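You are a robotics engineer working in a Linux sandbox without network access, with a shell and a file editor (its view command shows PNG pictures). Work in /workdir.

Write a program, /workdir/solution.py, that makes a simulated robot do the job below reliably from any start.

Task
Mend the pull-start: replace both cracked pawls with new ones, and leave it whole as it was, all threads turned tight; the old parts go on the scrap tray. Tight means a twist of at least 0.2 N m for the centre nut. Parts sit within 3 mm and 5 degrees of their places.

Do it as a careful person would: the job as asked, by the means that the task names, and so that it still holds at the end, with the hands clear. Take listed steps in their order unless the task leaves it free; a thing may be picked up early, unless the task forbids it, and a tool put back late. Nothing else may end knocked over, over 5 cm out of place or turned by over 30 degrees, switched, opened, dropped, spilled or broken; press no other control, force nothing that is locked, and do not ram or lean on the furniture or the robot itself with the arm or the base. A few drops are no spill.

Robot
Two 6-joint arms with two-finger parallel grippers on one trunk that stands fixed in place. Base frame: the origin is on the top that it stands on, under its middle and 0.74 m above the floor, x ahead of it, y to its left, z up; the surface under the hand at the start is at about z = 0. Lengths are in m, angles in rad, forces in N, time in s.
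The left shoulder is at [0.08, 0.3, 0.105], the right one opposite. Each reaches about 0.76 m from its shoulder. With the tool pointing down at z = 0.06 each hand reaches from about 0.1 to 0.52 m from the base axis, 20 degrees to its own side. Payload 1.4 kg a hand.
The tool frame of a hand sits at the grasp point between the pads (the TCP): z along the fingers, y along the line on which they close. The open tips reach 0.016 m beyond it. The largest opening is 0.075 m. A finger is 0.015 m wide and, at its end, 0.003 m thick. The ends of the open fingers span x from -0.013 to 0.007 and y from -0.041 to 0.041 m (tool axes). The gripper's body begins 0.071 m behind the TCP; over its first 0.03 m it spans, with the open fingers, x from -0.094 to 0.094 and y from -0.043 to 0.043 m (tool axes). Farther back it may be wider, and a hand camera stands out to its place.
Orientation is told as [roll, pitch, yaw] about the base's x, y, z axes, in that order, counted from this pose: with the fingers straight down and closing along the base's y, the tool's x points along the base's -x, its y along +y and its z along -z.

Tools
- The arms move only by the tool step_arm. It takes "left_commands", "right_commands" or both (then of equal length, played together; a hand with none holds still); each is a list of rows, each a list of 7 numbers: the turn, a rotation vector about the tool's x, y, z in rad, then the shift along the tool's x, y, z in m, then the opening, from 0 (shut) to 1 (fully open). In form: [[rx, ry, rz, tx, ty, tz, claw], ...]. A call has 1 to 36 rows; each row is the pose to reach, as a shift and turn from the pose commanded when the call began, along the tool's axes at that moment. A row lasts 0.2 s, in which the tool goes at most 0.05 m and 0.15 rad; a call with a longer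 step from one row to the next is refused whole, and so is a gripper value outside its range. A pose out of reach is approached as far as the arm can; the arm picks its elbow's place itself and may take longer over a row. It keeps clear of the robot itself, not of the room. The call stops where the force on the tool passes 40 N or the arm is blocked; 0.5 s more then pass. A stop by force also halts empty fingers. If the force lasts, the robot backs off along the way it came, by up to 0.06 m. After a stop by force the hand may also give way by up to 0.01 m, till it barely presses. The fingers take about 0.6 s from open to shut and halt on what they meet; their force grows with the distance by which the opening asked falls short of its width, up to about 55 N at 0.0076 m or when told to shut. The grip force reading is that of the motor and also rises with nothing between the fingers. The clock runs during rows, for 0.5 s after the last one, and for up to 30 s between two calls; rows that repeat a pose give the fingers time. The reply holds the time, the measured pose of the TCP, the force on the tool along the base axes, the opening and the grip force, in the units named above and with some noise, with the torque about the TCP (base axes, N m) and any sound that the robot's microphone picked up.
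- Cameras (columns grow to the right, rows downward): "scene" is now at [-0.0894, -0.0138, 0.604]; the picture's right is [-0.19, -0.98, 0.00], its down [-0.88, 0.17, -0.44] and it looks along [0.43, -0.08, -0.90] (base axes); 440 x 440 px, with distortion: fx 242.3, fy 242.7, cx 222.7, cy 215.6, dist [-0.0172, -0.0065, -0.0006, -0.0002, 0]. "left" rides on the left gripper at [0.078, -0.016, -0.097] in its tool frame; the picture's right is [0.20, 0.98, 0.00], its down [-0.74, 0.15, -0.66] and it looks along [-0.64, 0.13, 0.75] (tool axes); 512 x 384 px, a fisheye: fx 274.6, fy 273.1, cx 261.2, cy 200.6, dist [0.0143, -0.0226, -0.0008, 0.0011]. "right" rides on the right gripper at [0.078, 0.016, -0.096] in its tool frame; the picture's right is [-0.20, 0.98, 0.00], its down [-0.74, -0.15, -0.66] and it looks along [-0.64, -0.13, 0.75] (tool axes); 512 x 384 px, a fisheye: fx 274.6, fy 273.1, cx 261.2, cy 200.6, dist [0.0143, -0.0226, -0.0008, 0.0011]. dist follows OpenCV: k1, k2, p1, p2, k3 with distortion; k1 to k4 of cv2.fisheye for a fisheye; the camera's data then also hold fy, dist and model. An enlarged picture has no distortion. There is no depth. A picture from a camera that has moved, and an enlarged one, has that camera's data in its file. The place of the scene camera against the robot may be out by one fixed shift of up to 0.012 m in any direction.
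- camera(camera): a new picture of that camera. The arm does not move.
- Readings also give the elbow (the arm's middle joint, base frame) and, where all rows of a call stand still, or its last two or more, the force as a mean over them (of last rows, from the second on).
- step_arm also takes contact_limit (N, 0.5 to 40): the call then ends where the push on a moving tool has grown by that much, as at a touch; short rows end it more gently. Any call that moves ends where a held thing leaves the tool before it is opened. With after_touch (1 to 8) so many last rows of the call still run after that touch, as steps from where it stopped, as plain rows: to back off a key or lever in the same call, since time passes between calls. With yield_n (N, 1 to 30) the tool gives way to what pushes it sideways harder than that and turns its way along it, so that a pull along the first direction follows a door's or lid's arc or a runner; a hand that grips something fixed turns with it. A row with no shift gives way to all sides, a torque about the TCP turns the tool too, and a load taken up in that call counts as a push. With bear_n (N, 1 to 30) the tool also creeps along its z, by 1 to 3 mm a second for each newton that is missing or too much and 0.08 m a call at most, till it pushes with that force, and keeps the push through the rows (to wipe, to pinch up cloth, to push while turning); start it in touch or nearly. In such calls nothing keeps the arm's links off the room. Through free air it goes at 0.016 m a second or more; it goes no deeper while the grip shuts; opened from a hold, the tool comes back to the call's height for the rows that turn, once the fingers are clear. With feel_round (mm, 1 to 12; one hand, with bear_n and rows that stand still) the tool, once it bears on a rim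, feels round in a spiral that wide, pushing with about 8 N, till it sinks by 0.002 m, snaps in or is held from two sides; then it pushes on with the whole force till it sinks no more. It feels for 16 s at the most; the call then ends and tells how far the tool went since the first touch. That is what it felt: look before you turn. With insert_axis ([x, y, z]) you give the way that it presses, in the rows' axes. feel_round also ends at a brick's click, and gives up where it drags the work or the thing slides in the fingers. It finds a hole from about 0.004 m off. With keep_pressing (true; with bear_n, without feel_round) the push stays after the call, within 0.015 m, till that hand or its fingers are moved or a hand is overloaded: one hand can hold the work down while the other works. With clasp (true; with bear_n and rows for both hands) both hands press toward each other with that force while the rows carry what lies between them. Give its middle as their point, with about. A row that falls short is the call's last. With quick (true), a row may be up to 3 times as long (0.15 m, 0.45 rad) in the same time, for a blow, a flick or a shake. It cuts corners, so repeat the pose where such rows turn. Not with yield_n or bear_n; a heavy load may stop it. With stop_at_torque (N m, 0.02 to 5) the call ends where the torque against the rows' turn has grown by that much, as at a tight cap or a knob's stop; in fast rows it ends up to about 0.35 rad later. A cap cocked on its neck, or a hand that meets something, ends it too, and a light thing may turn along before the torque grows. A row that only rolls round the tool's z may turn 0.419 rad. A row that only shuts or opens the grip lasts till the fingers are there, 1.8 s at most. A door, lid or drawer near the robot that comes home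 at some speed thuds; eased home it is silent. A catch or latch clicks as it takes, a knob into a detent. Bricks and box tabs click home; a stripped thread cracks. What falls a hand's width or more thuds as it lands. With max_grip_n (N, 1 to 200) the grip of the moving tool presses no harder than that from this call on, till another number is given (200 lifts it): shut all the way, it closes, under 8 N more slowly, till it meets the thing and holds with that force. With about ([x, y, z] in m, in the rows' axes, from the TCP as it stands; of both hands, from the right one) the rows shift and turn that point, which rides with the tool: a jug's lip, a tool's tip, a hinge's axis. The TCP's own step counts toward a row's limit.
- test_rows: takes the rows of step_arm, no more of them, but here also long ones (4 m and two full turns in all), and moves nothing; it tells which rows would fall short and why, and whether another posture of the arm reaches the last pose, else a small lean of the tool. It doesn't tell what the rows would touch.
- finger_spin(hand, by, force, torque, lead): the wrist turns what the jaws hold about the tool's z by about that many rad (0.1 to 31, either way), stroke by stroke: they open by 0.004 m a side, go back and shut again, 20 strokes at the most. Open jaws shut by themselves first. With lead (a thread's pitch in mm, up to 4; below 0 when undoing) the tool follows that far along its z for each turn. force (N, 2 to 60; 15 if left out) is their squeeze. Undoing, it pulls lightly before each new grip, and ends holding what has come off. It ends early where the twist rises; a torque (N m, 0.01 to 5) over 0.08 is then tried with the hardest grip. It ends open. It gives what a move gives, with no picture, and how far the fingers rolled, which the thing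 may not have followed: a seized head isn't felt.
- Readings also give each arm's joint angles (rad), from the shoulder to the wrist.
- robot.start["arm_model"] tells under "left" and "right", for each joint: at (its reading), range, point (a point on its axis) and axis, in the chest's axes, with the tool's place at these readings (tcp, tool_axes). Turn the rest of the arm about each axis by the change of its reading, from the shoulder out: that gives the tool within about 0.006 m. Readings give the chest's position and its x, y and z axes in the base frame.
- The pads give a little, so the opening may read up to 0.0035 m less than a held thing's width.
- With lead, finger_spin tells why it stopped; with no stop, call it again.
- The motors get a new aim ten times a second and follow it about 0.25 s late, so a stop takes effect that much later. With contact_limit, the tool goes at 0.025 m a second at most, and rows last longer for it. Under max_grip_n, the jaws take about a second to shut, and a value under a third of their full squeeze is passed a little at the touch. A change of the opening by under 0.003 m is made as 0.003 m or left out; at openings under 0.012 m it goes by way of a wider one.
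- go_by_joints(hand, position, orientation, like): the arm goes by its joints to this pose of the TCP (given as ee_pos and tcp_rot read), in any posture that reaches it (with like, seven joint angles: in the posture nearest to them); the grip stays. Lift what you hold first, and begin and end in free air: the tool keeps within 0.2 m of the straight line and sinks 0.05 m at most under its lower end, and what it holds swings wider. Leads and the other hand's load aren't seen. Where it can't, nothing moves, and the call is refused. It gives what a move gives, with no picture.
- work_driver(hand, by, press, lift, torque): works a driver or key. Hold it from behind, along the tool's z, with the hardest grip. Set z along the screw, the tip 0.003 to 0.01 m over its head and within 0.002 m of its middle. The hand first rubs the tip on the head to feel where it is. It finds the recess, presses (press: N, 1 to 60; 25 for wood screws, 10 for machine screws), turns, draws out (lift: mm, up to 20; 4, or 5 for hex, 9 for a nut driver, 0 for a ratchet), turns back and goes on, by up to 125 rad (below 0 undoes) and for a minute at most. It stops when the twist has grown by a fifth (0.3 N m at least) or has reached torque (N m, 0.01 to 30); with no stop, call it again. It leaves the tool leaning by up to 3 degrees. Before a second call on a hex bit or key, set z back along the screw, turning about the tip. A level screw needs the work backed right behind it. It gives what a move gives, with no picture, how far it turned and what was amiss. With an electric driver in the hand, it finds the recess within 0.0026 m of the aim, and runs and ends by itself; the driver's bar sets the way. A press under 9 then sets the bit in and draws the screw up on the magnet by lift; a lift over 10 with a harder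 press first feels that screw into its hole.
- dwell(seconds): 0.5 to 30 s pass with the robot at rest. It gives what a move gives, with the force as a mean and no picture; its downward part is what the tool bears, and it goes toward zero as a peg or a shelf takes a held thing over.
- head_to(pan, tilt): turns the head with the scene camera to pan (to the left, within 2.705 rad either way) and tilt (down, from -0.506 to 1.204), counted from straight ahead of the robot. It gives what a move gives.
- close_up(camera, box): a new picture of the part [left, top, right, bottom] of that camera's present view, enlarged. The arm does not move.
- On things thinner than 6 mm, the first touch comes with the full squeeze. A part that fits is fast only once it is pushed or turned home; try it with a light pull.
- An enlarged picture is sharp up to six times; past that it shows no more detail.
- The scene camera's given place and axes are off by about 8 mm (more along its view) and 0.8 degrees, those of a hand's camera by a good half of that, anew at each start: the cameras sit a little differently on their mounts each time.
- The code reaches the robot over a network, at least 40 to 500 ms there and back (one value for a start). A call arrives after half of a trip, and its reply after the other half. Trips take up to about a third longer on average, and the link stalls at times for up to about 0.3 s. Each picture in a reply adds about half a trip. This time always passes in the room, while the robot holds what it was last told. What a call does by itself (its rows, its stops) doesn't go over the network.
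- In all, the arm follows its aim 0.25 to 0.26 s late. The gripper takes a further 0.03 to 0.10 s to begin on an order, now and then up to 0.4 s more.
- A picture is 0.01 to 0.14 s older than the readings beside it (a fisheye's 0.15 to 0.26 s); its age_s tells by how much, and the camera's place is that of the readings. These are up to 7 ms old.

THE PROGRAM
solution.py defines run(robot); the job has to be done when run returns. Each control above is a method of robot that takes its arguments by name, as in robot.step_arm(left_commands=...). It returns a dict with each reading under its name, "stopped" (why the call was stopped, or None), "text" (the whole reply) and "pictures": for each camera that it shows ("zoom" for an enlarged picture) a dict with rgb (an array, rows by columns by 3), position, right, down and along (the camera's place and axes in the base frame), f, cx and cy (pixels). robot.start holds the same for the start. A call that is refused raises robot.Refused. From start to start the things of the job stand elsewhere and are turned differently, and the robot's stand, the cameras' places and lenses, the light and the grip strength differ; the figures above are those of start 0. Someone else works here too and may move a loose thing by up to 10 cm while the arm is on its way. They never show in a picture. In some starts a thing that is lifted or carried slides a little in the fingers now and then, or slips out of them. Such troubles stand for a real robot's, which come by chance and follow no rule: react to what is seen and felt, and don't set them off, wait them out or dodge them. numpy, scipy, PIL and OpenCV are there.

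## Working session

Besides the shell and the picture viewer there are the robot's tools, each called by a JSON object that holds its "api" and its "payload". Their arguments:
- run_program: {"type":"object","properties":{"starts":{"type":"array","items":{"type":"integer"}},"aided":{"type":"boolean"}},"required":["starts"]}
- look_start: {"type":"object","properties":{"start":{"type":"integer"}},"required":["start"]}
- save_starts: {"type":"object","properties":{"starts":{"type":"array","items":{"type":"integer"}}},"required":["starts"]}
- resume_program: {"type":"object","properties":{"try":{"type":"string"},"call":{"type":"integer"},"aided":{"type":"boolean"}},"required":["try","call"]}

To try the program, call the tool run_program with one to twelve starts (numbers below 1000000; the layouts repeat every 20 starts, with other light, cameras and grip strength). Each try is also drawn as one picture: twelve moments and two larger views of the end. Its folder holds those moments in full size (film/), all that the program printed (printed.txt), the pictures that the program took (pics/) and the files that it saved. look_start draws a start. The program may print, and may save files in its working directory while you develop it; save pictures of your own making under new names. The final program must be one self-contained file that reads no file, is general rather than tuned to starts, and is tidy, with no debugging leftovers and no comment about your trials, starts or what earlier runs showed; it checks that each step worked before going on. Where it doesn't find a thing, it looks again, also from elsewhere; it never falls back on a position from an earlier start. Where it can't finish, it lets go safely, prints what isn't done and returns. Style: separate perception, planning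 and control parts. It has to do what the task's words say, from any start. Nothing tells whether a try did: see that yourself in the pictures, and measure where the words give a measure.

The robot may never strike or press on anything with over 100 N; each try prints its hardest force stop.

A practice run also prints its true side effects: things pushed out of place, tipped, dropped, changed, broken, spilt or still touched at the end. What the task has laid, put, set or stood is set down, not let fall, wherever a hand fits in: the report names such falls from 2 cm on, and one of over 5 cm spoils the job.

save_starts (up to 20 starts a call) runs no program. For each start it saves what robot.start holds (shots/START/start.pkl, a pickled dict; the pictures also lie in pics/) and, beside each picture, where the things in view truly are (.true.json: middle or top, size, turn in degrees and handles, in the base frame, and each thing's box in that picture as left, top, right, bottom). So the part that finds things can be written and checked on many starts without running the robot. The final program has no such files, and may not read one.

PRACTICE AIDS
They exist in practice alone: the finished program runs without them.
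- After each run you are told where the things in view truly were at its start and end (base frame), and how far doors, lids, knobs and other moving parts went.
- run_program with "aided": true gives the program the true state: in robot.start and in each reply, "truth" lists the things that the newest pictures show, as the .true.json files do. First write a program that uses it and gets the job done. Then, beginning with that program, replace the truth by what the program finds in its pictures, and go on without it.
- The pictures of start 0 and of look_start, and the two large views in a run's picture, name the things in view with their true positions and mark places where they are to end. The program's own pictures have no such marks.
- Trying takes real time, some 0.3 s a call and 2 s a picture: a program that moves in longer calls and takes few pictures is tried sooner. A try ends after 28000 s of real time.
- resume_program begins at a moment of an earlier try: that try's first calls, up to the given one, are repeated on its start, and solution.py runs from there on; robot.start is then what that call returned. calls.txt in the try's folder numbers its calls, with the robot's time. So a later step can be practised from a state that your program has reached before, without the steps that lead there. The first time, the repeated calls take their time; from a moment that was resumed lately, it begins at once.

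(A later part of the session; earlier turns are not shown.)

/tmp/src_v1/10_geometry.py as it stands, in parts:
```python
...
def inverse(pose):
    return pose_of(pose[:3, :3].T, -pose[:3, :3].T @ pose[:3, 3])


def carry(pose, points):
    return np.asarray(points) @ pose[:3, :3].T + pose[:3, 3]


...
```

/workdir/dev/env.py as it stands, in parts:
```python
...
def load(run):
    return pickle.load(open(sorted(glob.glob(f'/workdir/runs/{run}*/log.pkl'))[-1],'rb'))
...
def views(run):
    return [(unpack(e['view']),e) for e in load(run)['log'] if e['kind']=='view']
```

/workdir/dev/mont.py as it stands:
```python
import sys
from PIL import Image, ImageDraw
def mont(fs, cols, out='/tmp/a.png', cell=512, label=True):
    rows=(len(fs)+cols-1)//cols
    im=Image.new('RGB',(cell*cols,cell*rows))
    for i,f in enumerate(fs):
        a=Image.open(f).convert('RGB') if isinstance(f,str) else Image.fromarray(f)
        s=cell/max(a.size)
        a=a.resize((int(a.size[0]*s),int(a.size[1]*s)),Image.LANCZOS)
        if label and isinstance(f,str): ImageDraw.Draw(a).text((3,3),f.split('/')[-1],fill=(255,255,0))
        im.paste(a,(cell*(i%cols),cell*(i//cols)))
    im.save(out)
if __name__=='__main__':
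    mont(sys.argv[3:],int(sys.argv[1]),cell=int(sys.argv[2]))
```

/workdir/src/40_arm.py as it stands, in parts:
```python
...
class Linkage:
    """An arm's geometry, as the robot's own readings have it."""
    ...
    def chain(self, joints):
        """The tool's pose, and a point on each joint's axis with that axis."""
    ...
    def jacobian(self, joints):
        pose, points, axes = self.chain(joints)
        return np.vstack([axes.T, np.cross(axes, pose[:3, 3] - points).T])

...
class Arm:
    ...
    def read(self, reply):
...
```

{"api": "run_program", "payload": {"starts": [0,3,2,5], "aided": true}}

```text
start 0: the program ran to its end; ended at 125 s after 74 calls; force stops 0; side effects: none; picture: runs/010_start0/film.png
truly, at the start (base frame, m): white pawl middle [0.255, -0.03, 0.017], turned 138.0 degrees; white pawl middle [0.175, -0.058, 0.017], turned -99.0 degrees; pawl retainer middle [0.265, 0.1, 0.059], turned -90.0 degrees; friction washer middle [0.265, 0.1, 0.068], turned -90.0 degrees; centre nut middle [0.265, 0.1, 0.079], turned -90.0 degrees; cracked pawl middle [0.236, 0.086, 0.047], turned -105.0 degrees; cracked pawl middle [0.294, 0.114, 0.047], turned 75.0 degrees; scrap tray middle [0.405, -0.101, 0.024], turned -102.0 degrees; blue t-shirt middle [0.326, -0.417, 0.05], its own corners (two of the hem, then the upper outer ends) [[0.369, -0.318, 0.006], [0.35, -0.35, 0.005], [0.286, -0.32, 0.034], [0.301, -0.32, 0.008]], the middle of its top edge [0.305, -0.475, 0.082], 12% lying open; washing basket middle [0.32, -0.42, 0.045], turned 0.0 degrees; pull-start job board middle [0.3, 0.1, 0.005], turned -90.0 degrees; pull-start middle [0.291, 0.1, 0.046], turned -90.0 degrees; pull-start leaflet middle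 [0.576, 0.096, 0.133], turned -89.0 degrees
truly, at the end (base frame, m): white pawl middle [0.256, -0.03, 0.017], turned 138.0 degrees; white pawl middle [0.175, -0.058, 0.017], turned -99.0 degrees; pawl retainer middle [0.257, 0.099, 0.059], turned -89.0 degrees; friction washer middle [0.257, 0.099, 0.068], turned -88.0 degrees; centre nut middle [0.257, 0.099, 0.079], turned -85.0 degrees; cracked pawl middle [0.229, 0.085, 0.047], turned -104.0 degrees; cracked pawl middle [0.285, 0.114, 0.047], turned 76.0 degrees; scrap tray middle [0.405, -0.101, 0.024], turned -102.0 degrees; blue t-shirt middle [0.326, -0.417, 0.05], its own corners (two of the hem, then the upper outer ends) [[0.369, -0.318, 0.006], [0.35, -0.35, 0.005], [0.286, -0.32, 0.034], [0.301, -0.32, 0.008]], the middle of its top edge [0.305, -0.475, 0.082], 12% lying open; washing basket middle [0.32, -0.42, 0.045], turned 0.0 degrees; pull-start middle [0.283, 0.1, 0.046], turned -89.0 degrees; pull-start job board middle [0.3, 0.1, 0.005], turned -90.0 degrees; pull-start leaflet middle [0.576, 0.096, 0.133], turned -89.0 degrees
Both pawls are replaced and the nut is tight.

start 3: the program ran to its end; ended at 99 s after 64 calls; force stops 0; side effects: none; picture: runs/010_start3/film.png
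truly, at the start (base frame, m): white pawl middle [0.308, -0.179, 0.017], turned -21.0 degrees; white pawl middle [0.211, -0.153, 0.017], turned 78.0 degrees; pawl retainer middle [0.315, 0.05, 0.059], turned -90.0 degrees; centre nut middle [0.315, 0.05, 0.079], turned -90.0 degrees; cracked pawl middle [0.286, 0.036, 0.047], turned -105.0 degrees; cracked pawl middle [0.344, 0.064, 0.047], turned 75.0 degrees; scrap tray middle [0.411, -0.147, 0.024], turned 95.0 degrees; blue t-shirt middle [0.376, -0.467, 0.05], its own corners (two of the hem, then the upper outer ends) [[0.419, -0.368, 0.006], [0.4, -0.4, 0.005], [0.336, -0.37, 0.034], [0.351, -0.37, 0.008]], the middle of its top edge [0.355, -0.525, 0.082], 12% lying open; washing basket middle [0.37, -0.47, 0.045], turned 0.0 degrees; pull-start middle [0.341, 0.05, 0.046], turned -90.0 degrees; pull-start job board middle [0.35, 0.05, 0.005], turned -90.0 degrees; pull-start leaflet middle [0.638, 0.019, 0.133], turned -90.0 degrees
truly, at the end (base frame, m): white pawl middle [0.308, -0.179, 0.017], turned -21.0 degrees; white pawl middle [0.211, -0.153, 0.017], turned 78.0 degrees; pawl retainer middle [0.316, 0.057, 0.059], turned -89.0 degrees; friction washer middle [0.316, 0.057, 0.068], turned -89.0 degrees; centre nut middle [0.316, 0.057, 0.079], turned -89.0 degrees; cracked pawl middle [0.288, 0.042, 0.047], turned -104.0 degrees; cracked pawl middle [0.345, 0.07, 0.047], turned 76.0 degrees; scrap tray middle [0.411, -0.147, 0.024], turned 95.0 degrees; blue t-shirt middle [0.376, -0.467, 0.05], its own corners (two of the hem, then the upper outer ends) [[0.419, -0.368, 0.006], [0.4, -0.4, 0.005], [0.336, -0.37, 0.034], [0.351, -0.37, 0.008]], the middle of its top edge [0.355, -0.525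, 0.082], 12% lying open; washing basket middle [0.37, -0.47, 0.045], turned 0.0 degrees; pull-start middle [0.342, 0.057, 0.046], turned -89.0 degrees; pull-start job board middle [0.35, 0.05, 0.005], turned -90.0 degrees; pull-start leaflet middle [0.638, 0.019, 0.133], turned -90.0 degrees
Both pawls are replaced and the nut is tight.

start 2: the program ran to its end; ended at 160 s after 89 calls; force stops 0; side effects: none; picture: runs/010_start2/film.png
truly, at the start (base frame, m): white pawl middle [0.16, -0.026, 0.017], turned -49.0 degrees; white pawl middle [0.166, -0.073, 0.017], turned 176.0 degrees; pawl retainer middle [0.265, 0.15, 0.059], turned -90.0 degrees; friction washer middle [0.265, 0.15, 0.068], turned -90.0 degrees; centre nut middle [0.265, 0.15, 0.079], turned -90.0 degrees; cracked pawl middle [0.236, 0.136, 0.047], turned -105.0 degrees; cracked pawl middle [0.294, 0.164, 0.047], turned 75.0 degrees; scrap tray middle [0.382, -0.046, 0.024], turned 45.0 degrees; blue t-shirt middle [0.326, -0.367, 0.05], its own corners (two of the hem, then the upper outer ends) [[0.369, -0.268, 0.006], [0.35, -0.3, 0.005], [0.286, -0.27, 0.035], [0.301, -0.27, 0.008]], the middle of its top edge [0.304, -0.426, 0.082], 12% lying open; washing basket middle [0.32, -0.37, 0.045], turned 0.0 degrees; pull-start job board middle [0.3, 0.15, 0.005], turned -90.0 degrees; pull-start middle [0.291, 0.15, 0.046], turned -90.0 degrees; pull-start leaflet middle [0.584, 0.147, 0.133], turned -92.0 degrees
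truly, at the end (base frame, m): white pawl middle [0.16, -0.026, 0.017], turned -49.0 degrees; white pawl middle [0.166, -0.073, 0.017], turned 176.0 degrees; pawl retainer middle [0.265, 0.145, 0.059], turned -88.0 degrees; friction washer middle [0.265, 0.145, 0.068], turned -88.0 degrees; centre nut middle [0.265, 0.145, 0.079], turned -89.0 degrees; cracked pawl middle [0.237, 0.131, 0.047], turned -103.0 degrees; cracked pawl middle [0.293, 0.16, 0.047], turned 77.0 degrees; scrap tray middle [0.382, -0.046, 0.024], turned 45.0 degrees; blue t-shirt middle [0.326, -0.367, 0.05], its own corners (two of the hem, then the upper outer ends) [[0.369, -0.268, 0.006], [0.35, -0.3, 0.005], [0.286, -0.27, 0.034], [0.301, -0.27, 0.008]], the middle of its top edge [0.304, -0.426, 0.082], 12% lying open; washing basket middle [0.32, -0.37, 0.045], turned 0.0 degrees; pull-start middle [0.291, 0.146, 0.046], turned -88.0 degrees; pull-start job board middle [0.3, 0.15, 0.005], turned -90.0 degrees; pull-start leaflet middle [0.584, 0.147, 0.133], turned -92.0 degrees
Both pawls are replaced and the nut is tight.

start 5: the program ran to its end; ended at 125 s after 74 calls; force stops 0; side effects: none; picture: runs/010_start5/film.png
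truly, at the start (base frame, m): white pawl middle [0.241, -0.171, 0.017], turned -127.0 degrees; white pawl middle [0.28, -0.134, 0.017], turned -90.0 degrees; pawl retainer middle [0.265, 0.05, 0.059], turned -90.0 degrees; friction washer middle [0.265, 0.05, 0.068], turned -90.0 degrees; centre nut middle [0.265, 0.05, 0.079], turned -90.0 degrees; cracked pawl middle [0.236, 0.036, 0.047], turned -105.0 degrees; cracked pawl middle [0.294, 0.064, 0.047], turned 75.0 degrees; scrap tray middle [0.375, -0.155, 0.024], turned -90.0 degrees; blue t-shirt middle [0.326, -0.467, 0.05], its own corners (two of the hem, then the upper outer ends) [[0.369, -0.368, 0.006], [0.35, -0.4, 0.005], [0.286, -0.37, 0.034], [0.301, -0.37, 0.008]], the middle of its top edge [0.305, -0.525, 0.082], 12% lying open; washing basket middle [0.32, -0.47, 0.045], turned 0.0 degrees; pull-start job board middle [0.3, 0.05, 0.005], turned -90.0 degrees; pull-start middle [0.291, 0.05, 0.046], turned -90.0 degrees; pull-start leaflet middle [0.58, 0.049, 0.133], turned -91.0 degrees
truly, at the end (base frame, m): white pawl middle [0.241, -0.171, 0.017], turned -127.0 degrees; white pawl middle [0.28, -0.134, 0.017], turned -90.0 degrees; pawl retainer middle [0.265, 0.046, 0.059], turned -91.0 degrees; friction washer middle [0.265, 0.045, 0.068], turned -69.0 degrees; centre nut middle [0.265, 0.046, 0.079], turned -52.0 degrees; cracked pawl middle [0.235, 0.035, 0.047], turned -111.0 degrees; cracked pawl middle [0.295, 0.056, 0.047], turned 69.0 degrees; scrap tray middle [0.375, -0.155, 0.024], turned -90.0 degrees; blue t-shirt middle [0.326, -0.467, 0.05], its own corners (two of the hem, then the upper outer ends) [[0.369, -0.368, 0.006], [0.35, -0.4, 0.005], [0.286, -0.37, 0.034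], [0.301, -0.37, 0.008]], the middle of its top edge [0.305, -0.525, 0.082], 12% lying open; washing basket middle [0.32, -0.47, 0.045], turned 0.0 degrees; pull-start middle [0.29, 0.043, 0.046], turned -96.0 degrees; pull-start job board middle [0.3, 0.05, 0.005], turned -90.0 degrees; pull-start leaflet middle [0.58, 0.049, 0.133], turned -91.0 degrees
Both pawls are replaced and the nut is tight.
```

```bash
cd /workdir; for s in 0 5; do echo $s; grep "^F " runs/010_start$s/notes.txt | sed 's/  */ /g' | cut -c1-230; done
```

```text
0
F 0 T 0 F [-0.9 -0.3 -0.7] M [ 0.01 -0.02 -0.05] dq [0. 0. 0. 0. 0. 0.] lag6 0.0 dp [-0. 0. -0.01] [-0.03 -0.03 0.01] 27.1 (-90.0, -90.0, [0.265, 0.1, 0.079]) None
F 5 T 0 F [-0.5 -0.7 3.4] M [-0.01 -0.01 0.01] dq [-0.04 0.05 -0.01 -0.1 0.07 0.04] lag6 0.003 dp [ 0.01 -0.08 0.07] [ 0.54 -0.05 -0.27] 27.1 (-90.0, -90.0, [0.265, 0.1, 0.079]) None
F 10 T 0 F [ 0. -0.7 8.9] M [-0.04 -0.08 -0.04] dq [-0.07 0.04 0.01 -0.13 0.16 0.15] lag6 0.004 dp [ 0.08 -0.16 0.19] [ 0.8 0.13 -0.36] 27.1 (-90.0, -90.0, [0.265, 0.1, 0.079]) None
F 15 T 0 F [-0.1 0.7 13.3] M [ 0. -0.04 0.03] dq [-0.05 0.1 -0.02 -0.14 0.18 0.15] lag6 0.009 dp [ 0.11 -0.15 0.18] [ 0.89 0. -0.57] 27.1 (-90.0, -90.0, [0.265, 0.1, 0.079]) None
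F 20 T 0 F [-0.1 0.8 16.4] M [ 0.03 0.01 -0.05] dq [-0.03 0.13 0.32 -0.57 0.24 0.17] lag6 0.011 dp [ 0.11 -0.23 0.16] [ 1.06 -0.11 -2.24] 27.1 (-90.0, -90.0, [0.265, 0.1, 0.079]) None
F 25 T 0 F [-0.8 -0.9 21.1] M [ 0. -0.03 0. ] dq [-0.03 0.6 0.61 -0.94 0.3 0.17] lag6 0.014 dp [0.38 0.02 0.15] [ 1.22 -0.07 -5.85] 27.1 (-90.0, -90.0, [0.265, 0.1, 0.079]) None
F 25 T 0.05 F [ 0. -1.1 20.8] M [-0.02 0. 0. ] dq [ 0.07 0.55 0.66 -0.99 0.31 0.16] lag6 0.005 dp [ 0.36 -0.02 0.04] [ 0.87 -0.4 -5.84] 27.1 (-90.0, -90.0, [0.265, 0.1, 0.079]) None
F 25 T 0.1 F [-1. 0.9 20. ] M [-0.01 -0.03 0.03] dq [-0.02 0.62 0.58 -0.91 0.26 0.06] lag6 -0.004 dp [0.37 0.07 0.03] [ 1.11 -0.12 -5.84] 27.1 (-90.0, -90.0, [0.265, 0.1, 0.079]) None
F 25 T 0.15 F [-1.5 0.3 20.8] M [-0.07 -0.05 0.12] dq [-0.01 0.62 0.58 -0.92 0.26 -0.03] lag6 -0.014 dp [ 0.37 0.06 -0.07] [ 1.09 -0.13 -5.84] 27.1 (-90.0, -90.0, [0.265, 0.1, 0.079]) None
F 25 T 0.2 F [-1.8 0.1 19.6] M [ 0.02 -0.02 0.13] dq [ 0. 0.62 0.59 -0.96 0.18 -0.29] lag6 -0.021 dp [ 0.29 0.09 -0.35] [ 0.98 -0.23 -5.85] 27.1 (-90.0, -90.0, [0.265, 0.1, 0.079]) None
F 25 T 0.25 F [-1.3 0.4 18.7] M [0. 0. 0.12] dq [ 0.02 0.63 0.6 -1.07 0.05 -1.2 ] lag6 -0.02 dp [ 0.13 0.1 -1.28] [ 1.08 -0.13 -5.94] 27.1 (-90.0, -90.0, [0.265, 0.1, 0.079]) None
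F 25 T 0.3 F [-0.2 0.2 19.1] M [-0.08 0.04 0.01] dq [ 0.1 0.83 0.65 -1.39 -0.24 -3.08] lag6 -0.013 dp [-0.13 0.21 -3.25] [ 1.26 -0.3 -7.21] 27.1 (-90.0, -90.0, [0.265, 0.1, 0.079]) None
F 25 T 0.35 F [-1.2 -0.4 15.5] M [0.03 0.05 0.01] dq [ 0.26 1.14 0.83 -1.95 -0.51 -5.87] lag6 -0.007 dp [-0.39 0.31 -6.21] [ 1.59 -0.22 -9.68] 27.1 (-90.0, -90.0, [0.265, 0.1, 0.079]) None
F 25 T 0.4 F [-1.3 -0.7 14.3] M [-0.03 0.03 -0.07] dq [ 0.52 1.59 0.96 -2.53 -0.65 -9.23] lag6 -0.007 dp [-0.5 0.38 -9.83] [ 2.23 -0.01 -12.75] 26.4 (-90.0, -90.0, [0.265, 0.1, 0.079]) None
F 25 T 0.45 F [-1.2 -1.8 15.2] M [0.11 0.05 0.15] dq [ 0.57 1.58 1.17 -2.98 -1.04 -11.68] lag6 -0.033 dp [ -0.96 0.36 -12.34] [ 2.53 0.22 -13.65] 26.4 (-90.0, -90.0, [0.265, 0.1, 0.079]) None
F 25 T 0.5 F [-1.6 -1.7 14.5] M [0.11 0.02 0.28] dq [ 0.58 1.68 1.07 -3.04 -1.35 -13.77] lag6 -0.049 dp [ -1.25 0.46 -14.45] [ 2.96 0.64 -13.8 ] 26.4 (-90.0, -91.0, [0.265, 0.1, 0.079]) None
F 25 T 0.55 F [-1.1 -3.3 15.8] M [0.12 0.02 0.34] dq [ 0.67 1.58 1.18 -3.22 -1.57 -15.87] lag6 -0.059 dp [ -1.53 0.4 -16.65] [ 2.98 1.14 -13.75] 26.4 (-91.0, -93.0, [0.265, 0.101, 0.079]) None
F 25 T 0.6 F [-1.4 -3.5 16.2] M [0.1 0.01 0.3 ] dq [ 0.7 1.6 1.19 -3.22 -1.59 -18.55] lag6 -0.059 dp [ -1.53 0.39 -19.35] [ 3.64 2.95 -13.96] 26.4 (-93.0, -96.0, [0.266, 0.103, 0.079]) None
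F 25 T 0.65 F [-0.7 -3.5 16.1] M [0.07 0.06 0.38] dq [ 0.74 1.62 1.16 -3.22 -1.65 -21.8 ] lag6 -0.059 dp [ -1.6 0.37 -22.64] [ 4.59 4.86 -14. ] 26.4 (-95.0, -99.0, [0.267, 0.105, 0.079]) None
F 25 T 0.7 F [-1.5 -2.7 15. ] M [ 0.03 -0.03 0.31] dq [ 0.77 1.62 1.15 -3.11 -1.59 -25.96] lag6 -0.053 dp [ -1.5 0.35 -26.84] [ 5.89 7.96 -13.99] 26.4 (-99.0, -103.0, [0.268, 0.108, 0.079]) None
F 25 T 0 F [-2.8 -2.2 16.2] M [-0.04 -0.1 -0.05] dq [ 0.77 1.62 1.15 -3.08 -1.43 -25.36] lag6 0.004 dp [ -1.35 0.32 -26.23] [ 5.87 7.96 -13.99] 26.4 (-99.0, -103.0, [0.268, 0.108, 0.079]) None
F 25 T -0.05 F [-2.2 -1.1 14.9] M [-0.07 -0.06 -0.08] dq [ 0.71 1.62 1.16 -3.11 -1.32 -24.51] lag6 0.009 dp [ -1.25 0.27 -25.33] [ 5.95 7.84 -14.06] 26.4 (-99.0, -102.0, [0.268, 0.108, 0.079]) None
F 25 T -0.1 F [-1.7 -1.2 14. ] M [-0.09 -0.03 -0.08] dq [ 0.58 1.65 1.17 -3.1 -1.2 -23.25] lag6 0.012 dp [ -1.12 0.27 -23.93] [ 6.07 7.86 -14.23] 26.4 (-99.0, -101.0, [0.268, 0.108, 0.079]) None
F 25 T -0.15 F [-1.8 -1. 14.6] M [-0.11 -0.05 -0.18] dq [ 0.56 1.66 1.17 -3.04 -0.84 -21.65] lag6 0.016 dp [ -0.78 0.18 -22.31] [ 6.03 7.74 -14.3 ] 26.1 (-99.0, -100.0, [0.268, 0.108, 0.079]) None
F 25 T -0.2 F [-1.5 -1.1 15.7] M [-0.15 0.01 -0.21] dq [ 0.45 1.66 1.19 -3.02 -0.66 -20.28] lag6 0.03 dp [ -0.6 0.14 -20.82] [ 6.12 7.75 -14.38] 26.4 (-99.0, -99.0, [0.268, 0.108, 0.079]) None
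F 25 T -0.25 F [-0.4 -0.6 15.1] M [-0.13 0. -0.28] dq [ 0.31 1.68 1.16 -2.98 -0.45 -18.72] lag6 0.037 dp [ -0.41 0.08 -19.13] [ 6.42 7.64 -14.36] 26.4 (-99.0, -97.0, [0.268, 0.108, 0.079]) None
F 25 T -0.3 F [ 0. -0.8 15.4] M [-0.14 -0.01 -0.29] dq [ 0.2 1.64 1.22 -3.03 -0.17 -16.87] lag6 0.042 dp [ -0.18 -0.08 -17.16] [ 6.71 7.45 -14.47] 26.4 (-97.0, -95.0, [0.269, 0.108, 0.079]) None
F 25 T -0.35 F [-0.2 -0.7 14.2] M [-0.12 0.01 -0.32] dq [ 0.14 1.69 1.21 -3. 0.33 -14.71] lag6 0.046 dp [ 0.26 -0.28 -14.94] [ 7.16 7.23 -14.75] 26.4 (-97.0, -94.0, [0.269, 0.108, 0.079]) None
F 25 T -0.4 F [ 0.5 -0.3 14. ] M [-0.11 -0.01 -0.26] dq [ -0.03 1.93 1.22 -3.01 0.92 -11.52] lag6 0.039 dp [ 0.87 -0.4 -11.58] [ 7.98 6.98 -16.13] 26.7 (-97.0, -93.0, [0.269, 0.108, 0.079]) None
F 25 T -0.45 F [ 0.2 1.6 15.8] M [-0.08 0.03 -0.25] dq [-0.24 1.89 1.33 -3.01 1.4 -8.11] lag6 0.044 dp [ 1.28 -0.62 -7.95] [ 8.45 6.62 -16.54] 26.7 (-97.0, -93.0, [0.269, 0.108, 0.079]) None
F 25 T -0.5 F [ 0.4 1.2 13.6] M [-0.14 0.07 -0.26] dq [-0.44 1.91 1.34 -2.88 1.99 -4.57] lag6 0.052 dp [ 1.81 -0.87 -4.22] [ 9.24 6.4 -16.79] 27.1 (-97.0, -93.0, [0.269, 0.108, 0.079]) None
F 25 T -0.55 F [1.5 0.9 9.8] M [-0.21 0.04 -0.03] dq [-0.68 2.28 1.48 -3.44 2.92 0.65] lag6 0.033 dp [ 2.44 -1.55 1.24] [ 12.4 4.54 -19.92] 24.8 (-95.0, -91.0, [0.268, 0.107, 0.079]) None
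F 25 T -0.6 F [ 0.6 2.1 12.4] M [-0.25 0.09 -0.19] dq [-0.83 2.29 1.6 -3.09 2.88 5.86] lag6 0.043 dp [ 2.63 -1.27 6.6 ] [ 11.18 2.23 -20.35] 24.4 (-92.0, -88.0, [0.267, 0.104, 0.079]) None
F 25 T 0 F [ 0.7 2.8 11.9] M [-0.25 0.04 -0.01] dq [-0.83 2.31 1.58 -3.07 2.84 5.74] lag6 0.016 dp [ 2.62 -1.23 6.48] [ 11.17 2.24 -20.36] 24.4 (-92.0, -88.0, [0.267, 0.104, 0.079]) None
F 12 T 0 F [1.3 2.1 0.2] M [-0.2 -0.05 0. ] dq [-0.85 2.22 1.55 -2.97 2.69 5.68] lag6 0.008 dp [ 2.49 -1.14 6.44] [ 10.76 2.17 -19.66] 24.4 (-92.0, -88.0, [0.267, 0.104, 0.079]) None
F 0 T 0 F [ 1.3 -0.4 -2.2] M [-0.02 -0.03 0. ] dq [-0.35 1.4 0.59 -1.26 1.23 5.53] lag6 0.0 dp [ 1.36 -0.24 5.79] [ 4.68 -1.73 -10.36] 22.1 (-89.0, -85.0, [0.257, 0.099, 0.079]) stopped in row 5 (left hand): the held thing left th
5
F 0 T 0 F [-1.9 1.5 -0.2] M [-0.02 0. -0.01] dq [0. 0. 0. 0. 0. 0.] lag6 0.0 dp [ 0. 0. -0.] [-0. 0.02 -0.01] 26.7 (-90.0, -90.0, [0.265, 0.05, 0.079]) None
F 5 T 0 F [ 0.3 -1.5 4.2] M [ 0.12 0.04 -0.02] dq [ 0.07 0.03 0.06 -0.07 0.13 -0.03] lag6 -0.002 dp [ 0.11 -0.08 -0.11] [-0.01 0.04 -0.51] 26.7 (-90.0, -90.0, [0.265, 0.05, 0.079]) None
F 10 T 0 F [-0.4 0.8 8.9] M [ 0.03 -0.01 0. ] dq [ 0. 0.14 0.12 -0.17 0.2 -0. ] lag6 -0.005 dp [ 0.2 -0.08 -0.02] [ 0.49 0.37 -1.4 ] 26.7 (-90.0, -90.0, [0.265, 0.05, 0.079]) None
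F 15 T 0 F [-0.5 -0.6 13.3] M [ 0.05 0.07 -0.01] dq [ 0.04 0.27 0.09 -0.16 0.23 -0.16] lag6 -0.004 dp [ 0.3 -0.02 -0.22] [ 0.47 0.38 -1.99] 26.7 (-90.0, -90.0, [0.265, 0.05, 0.079]) None
F 20 T 0 F [-0.6 -0.8 15.6] M [0.07 0.06 0.01] dq [ 0.05 0.93 0.36 -0.52 0.24 -0.54] lag6 -0.002 dp [ 0.7 0.36 -0.6 ] [ 0.61 0.62 -6.65] 26.0 (-90.0, -82.0, [0.265, 0.05, 0.079]) None
F 25 T 0 F [ 0.5 -0.9 21.2] M [0.07 0.12 0.02] dq [ 0.07 0.99 0.54 -0.69 0.23 -0.6 ] lag6 -0.01 dp [ 0.75 0.41 -0.68] [ 0.4 0.68 -7.75] 26.0 (-90.0, -82.0, [0.265, 0.05, 0.079]) None
F 25 T 0.05 F [ 0.1 -1.7 20.6] M [0.06 0.06 0.03] dq [ 0.08 1. 0.55 -0.7 0.23 -0.59] lag6 -0.021 dp [ 0.76 0.43 -0.69] [ 0.31 0.69 -7.84] 26.0 (-90.0, -82.0, [0.265, 0.05, 0.079]) None
F 25 T 0.1 F [-0.7 -2.8 20.9] M [0.08 0.02 0.09] dq [ 0.1 0.98 0.55 -0.7 0.2 -0.76] lag6 -0.028 dp [ 0.73 0.43 -0.89] [ 0.21 0.69 -7.75] 26.0 (-90.0, -83.0, [0.265, 0.05, 0.079]) None
F 25 T 0.15 F [-1. -2.2 20.8] M [0.17 0.12 0.06] dq [ 0.22 1.02 0.53 -0.78 0.18 -1.61] lag6 -0.026 dp [ 0.67 0.41 -1.85] [ 0.06 0.64 -7.95] 26.0 (-90.0, -83.0, [0.265, 0.051, 0.079]) None
F 25 T 0.2 F [-1. -2.7 20.9] M [0.16 0.14 0.1 ] dq [ 0.29 1.01 0.54 -0.91 0.06 -2.9 ] lag6 -0.029 dp [ 0.49 0.41 -3.21] [ 0.05 0.8 -7.94] 26.0 (-90.0, -85.0, [0.265, 0.051, 0.079]) None
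F 25 T 0.25 F [-0.3 -1.7 20. ] M [0.18 0.18 0.1 ] dq [ 0.44 1. 0.55 -1.09 0.04 -4.52] lag6 -0.033 dp [ 0.34 0.31 -4.99] [ 0.11 0.96 -8.06] 26.0 (-90.0, -87.0, [0.265, 0.051, 0.079]) None
F 25 T 0.3 F [ 0.1 -3.6 21.9] M [0.23 0.11 0.09] dq [ 0.49 1.08 0.47 -1.17 -0.24 -6.6 ] lag6 -0.035 dp [ 0.07 0.44 -7.12] [ 0.24 1.35 -8.13] 26.0 (-90.0, -89.0, [0.265, 0.051, 0.079]) None
F 25 T 0.35 F [-0.1 -2. 20.3] M [0.24 0.11 0.26] dq [ 0.58 1.11 0.47 -1.37 -0.43 -8.39] lag6 -0.05 dp [-0.19 0.44 -9. ] [ 0.46 1.42 -8.35] 26.0 (-90.0, -90.0, [0.265, 0.051, 0.079]) None
F 25 T 0.4 F [-1.4 -3.3 20.8] M [0.28 0.06 0.24] dq [ 0.77 1.12 0.45 -1.53 -0.56 -10.73] lag6 -0.05 dp [ -0.41 0.39 -11.54] [ 0.52 1.72 -8.43] 26.0 (-90.0, -93.0, [0.265, 0.051, 0.079]) None
F 25 T 0.45 F [-1.9 -5.3 22.3] M [ 0.37 -0.05 0.24] dq [ 0.93 1.1 0.47 -1.57 -0.71 -13.03] lag6 -0.061 dp [ -0.56 0.45 -14. ] [ 0.21 2.47 -8.39] 26.2 (-91.0, -95.0, [0.265, 0.051, 0.079]) None
F 25 T 0.5 F [-1. -4.5 21.9] M [ 0.35 -0.11 0.22] dq [ 0.96 1.04 0.5 -1.32 -0.86 -16.19] lag6 -0.056 dp [ -0.57 0.68 -17.19] [ 0.07 5.17 -7.97] 26.2 (-93.0, -98.0, [0.265, 0.054, 0.079]) None
F 25 T 0.55 F [-0.5 -4.5 21.1] M [ 0.28 -0.04 0.22] dq [ 1.04 1.05 0.59 -1.08 -0.78 -19.99] lag6 -0.055 dp [ -0.34 0.88 -21.06] [ 0.36 8.71 -8.27] 26.2 (-96.0, -102.0, [0.265, 0.058, 0.079]) None
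F 25 T 0 F [-1.7 -3.6 20.6] M [ 0.18 -0.1 0.01] dq [ 0.99 1.05 0.62 -1.08 -0.79 -19.9 ] lag6 -0.013 dp [ -0.33 0.9 -20.92] [ 0.46 8.9 -8.36] 26.2 (-96.0, -102.0, [0.265, 0.058, 0.079]) None
F 25 T -0.05 F [-2.5 -2.2 20.3] M [ 0.14 -0.07 -0.12] dq [ 0.95 1.04 0.63 -1.08 -0.76 -19.68] lag6 -0.005 dp [ -0.31 0.89 -20.66] [ 0.54 8.97 -8.36] 26.2 (-96.0, -102.0, [0.265, 0.058, 0.079]) None
F 25 T -0.1 F [-2.9 -2.4 19.2] M [ 0.15 -0.1 -0.14] dq [ 0.94 1.05 0.64 -1.07 -0.65 -19.33] lag6 0.003 dp [ -0.2 0.85 -20.3 ] [ 0.64 9.07 -8.45] 26.2 (-96.0, -102.0, [0.265, 0.058, 0.079]) None
F 25 T -0.15 F [-1.4 -2.3 19.8] M [ 0.07 -0.01 -0.13] dq [ 0.93 1.1 0.57 -0.95 -0.5 -18.45] lag6 0.004 dp [ -0.01 0.85 -19.41] [ 0.52 8.94 -8.43] 26.2 (-96.0, -101.0, [0.265, 0.058, 0.079]) None
F 25 T -0.2 F [-1.4 -3.5 20.8] M [ 0.09 -0.09 -0.15] dq [ 0.74 1.07 0.61 -0.91 -0.49 -17.26] lag6 0.008 dp [ 0.04 0.87 -18.03] [ 0.66 9.01 -8.34] 26.2 (-96.0, -100.0, [0.265, 0.058, 0.079]) None
F 25 T -0.25 F [-0.8 -2.1 19.9] M [ 0.01 0.06 -0.15] dq [ 0.64 1.07 0.65 -0.85 -0.28 -15.53] lag6 0.009 dp [ 0.28 0.81 -16.21] [ 0.61 8.85 -8.46] 26.2 (-96.0, -98.0, [0.265, 0.058, 0.079]) None
F 25 T -0.3 F [-0.2 -1.8 19.7] M [-0.01 0.08 -0.15] dq [ 0.5 1.08 0.68 -0.75 -0.1 -13.7 ] lag6 0.017 dp [ 0.53 0.82 -14.24] [ 0.57 8.8 -8.64] 26.2 (-96.0, -97.0, [0.265, 0.058, 0.079]) None
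F 25 T -0.35 F [-0.1 -1.6 21. ] M [-0.09 0.08 -0.22] dq [ 0.33 1.08 0.8 -0.72 -0.01 -11.66] lag6 0.023 dp [ 0.7 0.85 -12.02] [ 0.42 8.55 -9.06] 26.2 (-96.0, -95.0, [0.265, 0.058, 0.079]) None
F 25 T -0.4 F [-0.2 -0.2 19.5] M [-0.08 0.12 -0.33] dq [ 0.35 1.1 0.84 -0.58 0.48 -9.63] lag6 0.033 dp [ 1.21 0.67 -10.02] [ 0.27 8.51 -9.36] 26.2 (-96.0, -93.0, [0.265, 0.058, 0.079]) None
F 25 T -0.45 F [-0.5 -1.1 19.2] M [-0.03 0.11 -0.31] dq [ 0.25 1.13 0.86 -0.45 0.81 -7.13] lag6 0.035 dp [ 1.6 0.57 -7.42] [ 0.31 8.14 -9.67] 26.5 (-96.0, -91.0, [0.265, 0.058, 0.079]) None
F 25 T -0.5 F [-0.4 0.2 19.1] M [-0.2 0.07 -0.26] dq [-0.12 1.55 0.97 -0.27 0.92 -3.82] lag6 0.031 dp [ 2.17 0.94 -3.74] [ 0.45 8.11 -12.09] 26.9 (-96.0, -88.0, [0.265, 0.058, 0.079]) None
F 25 T -0.55 F [ 0.6 1.6 18.7] M [-0.17 0.08 -0.14] dq [-0.45 1.67 1.13 0. 1.01 -0.19] lag6 0.035 dp [2.65 1.19 0.21] [ 0.16 7.98 -13.16] 27.1 (-96.0, -83.0, [0.265, 0.058, 0.079]) None
F 25 T -0.6 F [ 0. 0.9 17.2] M [-0.13 0.12 -0.13] dq [-0.54 1.75 1.31 0.32 1.63 4.08] lag6 0.034 dp [3.53 1.02 4.56] [ -0.09 7.74 -14.35] 27.1 (-96.0, -79.0, [0.265, 0.058, 0.079]) None
F 25 T -0.65 F [ 1.4 2.5 18. ] M [-0.09 0.06 -0.13] dq [-0.72 1.79 1.34 0.91 2.1 8.93] lag6 0.034 dp [4.38 0.95 9.56] [ -0.33 7.37 -14.64] 27.1 (-96.0, -74.0, [0.265, 0.058, 0.079]) None
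F 25 T -0.7 F [ 1. 1.1 17.8] M [-0.21 0.09 -0.1 ] dq [-0.64 1.8 1.39 1.57 2.74 14.3 ] lag6 0.035 dp [ 5.38 0.67 14.82] [ -1.22 6.28 -14.94] 27.3 (-96.0, -68.0, [0.265, 0.058, 0.079]) None
F 25 T -0.75 F [ 0.2 2.3 18. ] M [-0.21 0.03 -0.15] dq [-1.01 1.87 1.42 2.32 2.87 19.64] lag6 0.045 dp [ 6.19 0.82 20.49] [ -1.06 5.97 -15.27] 27.3 (-96.0, -62.0, [0.265, 0.058, 0.079]) None
F 25 T -0.8 F [ 0.6 4. 17.6] M [-0.29 -0.04 -0.12] dq [-1.17 1.78 1.58 3.04 3.26 25.37] lag6 0.049 dp [ 7.11 0.61 26.34] [ -1.09 5.52 -15.46] 27.3 (-96.0, -56.0, [0.265, 0.058, 0.079]) None
F 25 T -0.85 F [ 0.2 5. 17.7] M [-0.36 -0.05 -0.09] dq [-1.23 1.78 1.61 3.97 3.73 31.71] lag6 0.048 dp [ 8.25 0.28 32.67] [ -0.97 4.84 -15.74] 27.5 (-96.0, -49.0, [0.265, 0.057, 0.079]) None
F 25 T 0 F [ 1.2 4.3 17.4] M [-0.23 -0.07 0.05] dq [-1.05 1.78 1.58 3.81 3.74 30.59] lag6 0.008 dp [ 8.06 0.24 31.39] [ -1.43 4.47 -15.62] 27.5 (-96.0, -50.0, [0.265, 0.057, 0.079]) None
F 12 T 0 F [1.4 3.9 7.1] M [-0.11 -0.12 0.06] dq [-0.93 1.56 1.43 3.55 3.4 29.64] lag6 0.011 dp [ 7.36 0.29 30.35] [ -1.64 2.76 -13.94] 27.3 (-95.0, -51.0, [0.264, 0.056, 0.079]) None
F 0 T 0 F [-0.3 2.2 0.2] M [0.19 0.03 0.01] dq [-0.41 1.33 1.21 2.09 2.21 29.6 ] lag6 0.001 dp [ 5.15 0.38 29.9 ] [ -1.44 -6.47 -12.31] 27.3 (-96.0, -52.0, [0.264, 0.046, 0.079]) None
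```

```bash
cd /workdir && python3 - <<'E'
exec(open('/workdir/dev/env.py').read())
for run in ('010_start0','010_start2','010_start3','010_start5'):
    D=load(run); L=D['log']; lk=Linkage(D['start'],'left')
    X=[];Y=[]
    P=[e for e in L if e['kind']=='play' and e['side']=='left' and not e['stopped']]
    i0=[i for i,e in enumerate(P) if 0.02<e['w']<0.028][0]
    for e in P[i0:]:
        J=lk.jacobian(e['q']); tau=J.T@np.r_[e['M'],e['F']]
        X.append(e['aims'][-1]-e['q']); Y.append(tau)
    X=np.array(X);Y=np.array(Y); out=[]
    for j in range(6):
        A=np.c_[X[:,j],np.ones(len(X))]; c=np.linalg.lstsq(A,Y[:,j],rcond=None)[0]
        out.append(f"{c[0]:.1f},{c[1]:.2f}±{np.std(A@c-Y[:,j]):.2f}(x{X[:,j].std():.3f})")
    print(run,len(X),*out)
    pose,pts,ax=lk.chain(P[i0]['q']); print(' axis6 in tool', carry(inverse(pose),pts[5])*1000, pose[:3,:3].T@ax[5], 'axis5', carry(inverse(pose),pts[4])*1000, 'axis4', carry(inverse(pose),pts[3])*1000)
E
for s in 3 2; do echo $s; grep "^F " runs/010_start$s/notes.txt | sed 's/  */ /g; s/dq \[[^]]*\]//; s/dp \[[^]]*\]//' | cut -c1-150 | head -22; done
```

```text
010_start0 39 -58.3,0.06±0.15(x0.006) -75.0,-0.15±0.25(x0.022) -71.3,-0.03±0.30(x0.017) -11.2,-0.03±0.16(x0.032) -7.3,-0.05±0.09(x0.030) -7.3,-0.00±0.06(x0.030)
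 axis6 in tool [ -44.05   -0.09 -131.04] [-0.  0. -1.] axis5 [ -76.4   -22.82 -166.34] axis4 [ -45.75    2.36 -240.32]
010_start2 42 -61.3,0.06±0.27(x0.009) -66.6,-0.43±0.26(x0.025) -66.8,-0.42±0.38(x0.021) -10.8,0.01±0.16(x0.032) -9.4,-0.00±0.11(x0.040) -7.6,0.02±0.06(x0.027)
 axis6 in tool [ -43.96    0.06 -131.  ] [ 0.  0. -1.] axis5 [ -77.78  -20.38 -166.33] axis4 [ -43.38   -0.92 -240.29]
010_start3 35 -57.4,0.09±0.24(x0.007) -70.2,-0.60±0.45(x0.033) -66.6,-0.14±0.41(x0.021) -9.4,0.18±0.26(x0.039) -9.2,-0.04±0.10(x0.029) -7.7,-0.02±0.05(x0.026)
 axis6 in tool [ -44.      0.02 -131.02] [ 0. -0. -1.] axis5 [ -77.06  -21.69 -166.3 ] axis4 [ -42.7    -2.01 -240.22]
010_start5 42 -67.8,0.04±0.26(x0.009) -75.4,-0.26±0.35(x0.030) -75.2,-0.14±0.35(x0.025) -6.2,0.20±0.17(x0.029) -9.9,-0.02±0.12(x0.036) -7.6,0.02±0.05(x0.029)
 axis6 in tool [ -43.95   -0.01 -131.02] [-0. -0. -1.] axis5 [ -75.23  -24.13 -166.33] axis4 [ -42.98   -1.29 -240.31]
3
F 0 T 0 F [-1.5 1.4 0.5] M [-0.04 0.02 -0.01]  lag6 0.001  [ 0.11 0. -0.01] 26.9 (-90.0, -90.0, [0.315, 0.05, 0.079]) None
F 5 T 0 F [ 0.9 -1.4 4.6] M [ 0.02 -0.02 -0.04]  lag6 0.001  [ 0.83 0.3 -0.58] 26.9 (-90.0, -90.0, [0.315, 0.05, 0.079]) None
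F 10 T 0 F [-0.4 0. 8.2] M [ 0.02 -0.03 0.01]  lag6 -0.0  [ 1.17 0.45 -0.98] 26.9 (-90.0, -90.0, [0.315, 0.05, 0.079]) None
F 15 T 0 F [-0.1 0.1 14. ] M [ 0.02 0.03 -0.03]  lag6 0.001  [ 0.84 0.05 -1.1 ] 26.9 (-90.0, -90.0, [0.315, 0.05, 0.079]) None
F 20 T 0 F [-1.2 0.2 15.5] M [-0.01 -0.01 -0.01]  lag6 0.003  [ 1.48 0.27 -2.77] 26.9 (-90.0, -90.0, [0.315, 0.05, 0.079]) None
F 25 T 0 F [-2.9 -0.3 20.7] M [-0.07 -0.08 0.02]  lag6 0.001  [ 1.92 0.43 -5.58] 26.9 (-90.0, -90.0, [0.315, 0.05, 0.079]) None
F 25 T 0.05 F [-1.5 0.8 21.8] M [-0.06 -0.03 0.02]  lag6 -0.007  [ 1.94 0.44 -5.58] 26.9 (-90.0, -90.0, [0.315, 0.05, 0.079]) None
F 25 T 0.1 F [-2.2 1.7 20.3] M [-0.11 -0.06 0.1 ]  lag6 -0.016  [ 1.73 0.22 -5.62] 26.9 (-90.0, -90.0, [0.315, 0.05, 0.079]) None
F 25 T 0.15 F [-2.4 2.3 21. ] M [-0.1 -0.04 0.16]  lag6 -0.019  [ 1.7 0.11 -5.76] 26.9 (-90.0, -90.0, [0.315, 0.05, 0.079]) None
F 25 T 0.2 F [-1.4 0.2 20.1] M [-0.04 -0.02 0.11]  lag6 -0.015  [ 2.2 0.5 -6.94] 26.9 (-90.0, -90.0, [0.315, 0.05, 0.079]) None
F 25 T 0.25 F [-1.4 0.1 16.9] M [-0.04 0.01 -0.06]  lag6 -0.006  [ 3.1 0.51 -10.78] 27.3 (-90.0, -90.0, [0.315, 0.05, 0.079]) None
F 25 T 0.3 F [-0.6 0.1 16. ] M [-0.09 0.08 -0.06]  lag6 -0.007  [ 3.43 0.58 -15.03] 26.9 (-90.0, -90.0, [0.315, 0.05, 0.079]) None
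F 25 T 0.35 F [-0.9 -1.6 15.8] M [-0.06 0.03 -0.04]  lag6 -0.007  [ 4.19 0.36 -20.13] 26.2 (-90.0, -90.0, [0.315, 0.05, 0.079]) None
F 25 T 0.4 F [-2.2 -1.9 14.6] M [-0.07 0. 0.11]  lag6 -0.038  [ 4.57 0.37 -20.3 ] 25.9 (-90.0, -90.0, [0.315, 0.05, 0.079]) None
F 25 T 0.45 F [-2.6 -2.5 15. ] M [0. 0.02 0.23]  lag6 -0.053  [ 5.2 0.5 -20.51] 25.9 (-90.0, -90.0, [0.315, 0.05, 0.079]) None
F 25 T 0.5 F [-1.2 -3.8 15.4] M [-0.05 0.01 0.28]  lag6 -0.049  [ 5.92 1.82 -20.56] 25.9 (-91.0, -92.0, [0.316, 0.051, 0.079]) None
F 25 T 0.55 F [-1.1 -2.9 14.3] M [-0.09 0.06 0.28]  lag6 -0.057  [ 6.96 3.16 -20.69] 26.2 (-94.0, -94.0, [0.317, 0.053, 0.079]) None
F 25 T 0.6 F [-1.7 -3.1 15.5] M [0. 0.04 0.27]  lag6 -0.056  [ 8.1 5.7 -20.84] 26.2 (-97.0, -97.0, [0.318, 0.056, 0.079]) None
F 25 T 0 F [-0.9 -2.8 15.3] M [-0.02 -0.02 -0.06]  lag6 -0.002  [ 8.21 5.7 -20.84] 26.2 (-97.0, -97.0, [0.318, 0.056, 0.079]) None
F 25 T -0.05 F [-1.4 -3.4 15.3] M [ 0.01 -0.02 -0.15]  lag6 0.006  [ 8.22 5.68 -20.84] 26.2 (-97.0, -97.0, [0.318, 0.056, 0.079]) None
F 25 T -0.1 F [-0.2 -3.3 15.1] M [-0.02 -0.05 -0.16]  lag6 0.012  [ 8.35 5.69 -20.84] 26.2 (-97.0, -97.0, [0.318, 0.056, 0.079]) None
F 25 T -0.15 F [ 0.2 -3.3 15.5] M [ 0.02 0. -0.24]  lag6 0.014  [ 8.48 5.65 -20.93] 26.2 (-97.0, -97.0, [0.318, 0.056, 0.079]) None
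2
F 0 T 0 F [ 0.4 -1. 0.2] M [ 0.05 -0.01 0.02]  lag6 0.0  [-0.01 -0.01 0.01] 26.8 (-90.0, -90.0, [0.265, 0.15, 0.079]) None
F 5 T 0 F [0.8 0. 5.7] M [ 0.04 -0.03 0.03]  lag6 0.001  [ 0.87 0.49 -0.16] 26.8 (-90.0, -90.0, [0.265, 0.15, 0.079]) None
F 10 T 0 F [ 0.1 -0.5 8.6] M [0.04 0.05 0.02]  lag6 0.0  [ 0.95 0.48 -0.44] 26.8 (-90.0, -90.0, [0.265, 0.15, 0.079]) None
F 15 T 0 F [-0.5 -0.1 13.4] M [0.02 0.03 0.01]  lag6 0.001  [ 0.65 0.26 -0.74] 26.8 (-90.0, -90.0, [0.265, 0.15, 0.079]) None
F 20 T 0 F [ 0.4 0.1 17.6] M [0.03 0.05 0.01]  lag6 -0.001  [ 0.96 0.44 -1.83] 26.8 (-90.0, -90.0, [0.265, 0.15, 0.079]) None
F 25 T 0 F [-0.6 -0.3 20.8] M [0.07 0. 0.02]  lag6 0.001  [ 1.18 0.71 -4.73] 27.2 (-90.0, -90.0, [0.265, 0.15, 0.079]) None
F 25 T 0.05 F [-0.4 0.3 20.4] M [ 0.05 -0.02 0.05]  lag6 -0.008  [ 1.18 0.73 -4.72] 27.2 (-90.0, -90.0, [0.265, 0.15, 0.079]) None
F 25 T 0.1 F [-0.3 -0.7 20.1] M [0.05 0.02 0.08]  lag6 -0.016  [ 1.07 0.63 -4.73] 27.2 (-90.0, -90.0, [0.265, 0.15, 0.079]) None
F 25 T 0.15 F [-1.4 0. 20.5] M [ 0.07 -0.01 0.2 ]  lag6 -0.025  [ 1.07 0.61 -4.71] 27.2 (-90.0, -90.0, [0.265, 0.15, 0.079]) None
F 25 T 0.2 F [-1.8 -0.1 20.1] M [0.09 0. 0.08]  lag6 -0.025  [ 0.82 0.23 -4.89] 27.2 (-90.0, -91.0, [0.265, 0.15, 0.079]) None
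F 25 T 0.25 F [-1. -0.7 20.2] M [0.21 0.06 0.17]  lag6 -0.032  [ 1.1 0.55 -4.89] 27.2 (-90.0, -91.0, [0.265, 0.15, 0.079]) None
F 25 T 0.3 F [-0.5 -1.5 21. ] M [0.26 0.04 0.18]  lag6 -0.034  [ 1.06 0.68 -4.98] 27.2 (-90.0, -93.0, [0.265, 0.15, 0.079]) None
F 25 T 0.35 F [-0.3 -2.2 19.5] M [0.11 0.13 0.12]  lag6 -0.027  [ 1.38 0.95 -5.76] 27.2 (-90.0, -94.0, [0.265, 0.15, 0.079]) None
F 25 T 0.4 F [ 0.2 -2.4 19.5] M [0.11 0.07 0.16]  lag6 -0.034  [ 1.49 1.07 -6.08] 27.2 (-90.0, -95.0, [0.265, 0.15, 0.079]) None
F 25 T 0.45 F [-1. -4. 19.9] M [0.11 0.07 0.13]  lag6 -0.042  [ 1.78 1.32 -6.25] 27.2 (-90.0, -97.0, [0.265, 0.15, 0.079]) None
F 25 T 0.5 F [-1.9 -4.2 18.6] M [0.08 0.08 0.14]  lag6 -0.043  [ 2.1 1.51 -6.71] 27.2 (-90.0, -100.0, [0.265, 0.15, 0.079]) None
F 25 T 0.55 F [-1.3 -3.6 19.2] M [0.06 0.08 0.12]  lag6 -0.043  [ 2.51 1.56 -6.88] 27.2 (-90.0, -102.0, [0.265, 0.151, 0.079]) None
F 25 T 0.6 F [-3.6 -4.9 18.5] M [0.2 0.02 0.18]  lag6 -0.058  [ 2.75 2.75 -7.15] 27.2 (-91.0, -105.0, [0.265, 0.152, 0.079]) None
F 25 T 0.65 F [-2.3 -4.7 19.7] M [0.08 0.03 0.2 ]  lag6 -0.067  [ 3.06 4.38 -7.08] 27.2 (-93.0, -108.0, [0.265, 0.153, 0.079]) None
F 25 T 0.7 F [-1.8 -4.3 19.1] M [ 0.25 -0.11 0.13]  lag6 -0.047  [ 3.67 8.91 -8.48] 27.2 (-96.0, -112.0, [0.266, 0.158, 0.079]) None
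F 25 T 0 F [-3.2 -4.7 17. ] M [ 0.08 -0.14 -0.01]  lag6 -0.014  [ 3.78 8.97 -8.69] 27.2 (-96.0, -111.0, [0.266, 0.158, 0.079]) None
F 25 T -0.05 F [-1.6 -4.4 18. ] M [ 0.1 -0.06 -0.04]  lag6 -0.006  [ 3.8 9.03 -8.8 ] 27.2 (-96.0, -110.0, [0.266, 0.159, 0.079]) None
```

```bash
cd /workdir && for s in 0 2 4 5 9 15; do echo -n "$s: "; awk '/STEP 1 /,/STEP 2 /' runs/009_start$s/notes.txt | grep "nut at" | sed 's/.*\[.* \([0-9.]*\) *\] .* housing \[ *\([-0-9.]*\).*/\1,\2/' | tr '\n' ' '; echo; done; python3 - <<'E'
exec(open('/workdir/dev/env.py').read())
V=[(v,e) for v,e in views('009_start0') if 'joints' in e]
L=[v for v,e in V if e['name']=='left'][0]; R=[v for v,e in V if e['name']=='right']
ims=[L,R[0],R[1],R[3]]
mont([cv2.resize((255*(v.rgb/255)**0.6).astype(np.uint8),None,fx=1.5,fy=1.5,interpolation=cv2.INTER_CUBIC) for v in ims],2)
E
cat dev/mont.py
```

```text
0: 71.78,0. 71.62,0. 72.38,0.17 73.19,0.33 73.95,0.45 74.66,0.54 75.32,0.82 ,1.19 77.21,1.14 77.97,1.6 78.69,1.67 
2: 71.33,0. 71.37,0. 72.12,0.3 72.78,0.38 73.84,0.53 74.47,0.57 75.32,0.55 76.07,0.59 76.97,0.57 77.76,0.65 78.32,0.76 
4: 71.55,0. 71.54,0. 72.36,1.12 73.19,1.62 ,3.76 74.86,4.26 75.33,5.1 76.19,5.88 77.21,6.17 77.94,6.83 ,7.4 
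5: ,0. 71.62,0. 72.42,0.27 73.17,1.52 74.25,1.67 74.86,1.67 75.78,2.01 ,2.08 77.18,2.62 78.15,3.6 78.74,4.33 
9: 71.98,0. 71.56,0. 72.36,1.92 73.29,3.09 74.08,3.34 74.86,3.36 75.65,3.97 76.25,4.24 77.75,4.28 78.12,5.73 78.81,6.1 
15: 72.21,0. 71.79,0. 72.69,0.47 73.51,2.1 74.43,2.41 75.22,3.5 75.95,4.43 76.77,4.55 77.44,4.59 78.35,5.06 79.23,5.32 
import sys
from PIL import Image, ImageDraw
def mont(fs, cols, out='/tmp/a.png', cell=512, label=True):
    rows=(len(fs)+cols-1)//cols
    im=Image.new('RGB',(cell*cols,cell*rows))
    for i,f in enumerate(fs):
        a=Image.open(f).convert('RGB') if isinstance(f,str) else Image.fromarray(f)
        s=cell/max(a.size)
        a=a.resize((int(a.size[0]*s),int(a.size[1]*s)),Image.LANCZOS)
        if label and isinstance(f,str): ImageDraw.Draw(a).text((3,3),f.split('/')[-1],fill=(255,255,0))
        im.paste(a,(cell*(i%cols),cell*(i//cols)))
    im.save(out)
if __name__=='__main__':
    mont(sys.argv[3:],int(sys.argv[1]),cell=int(sys.argv[2]))
```

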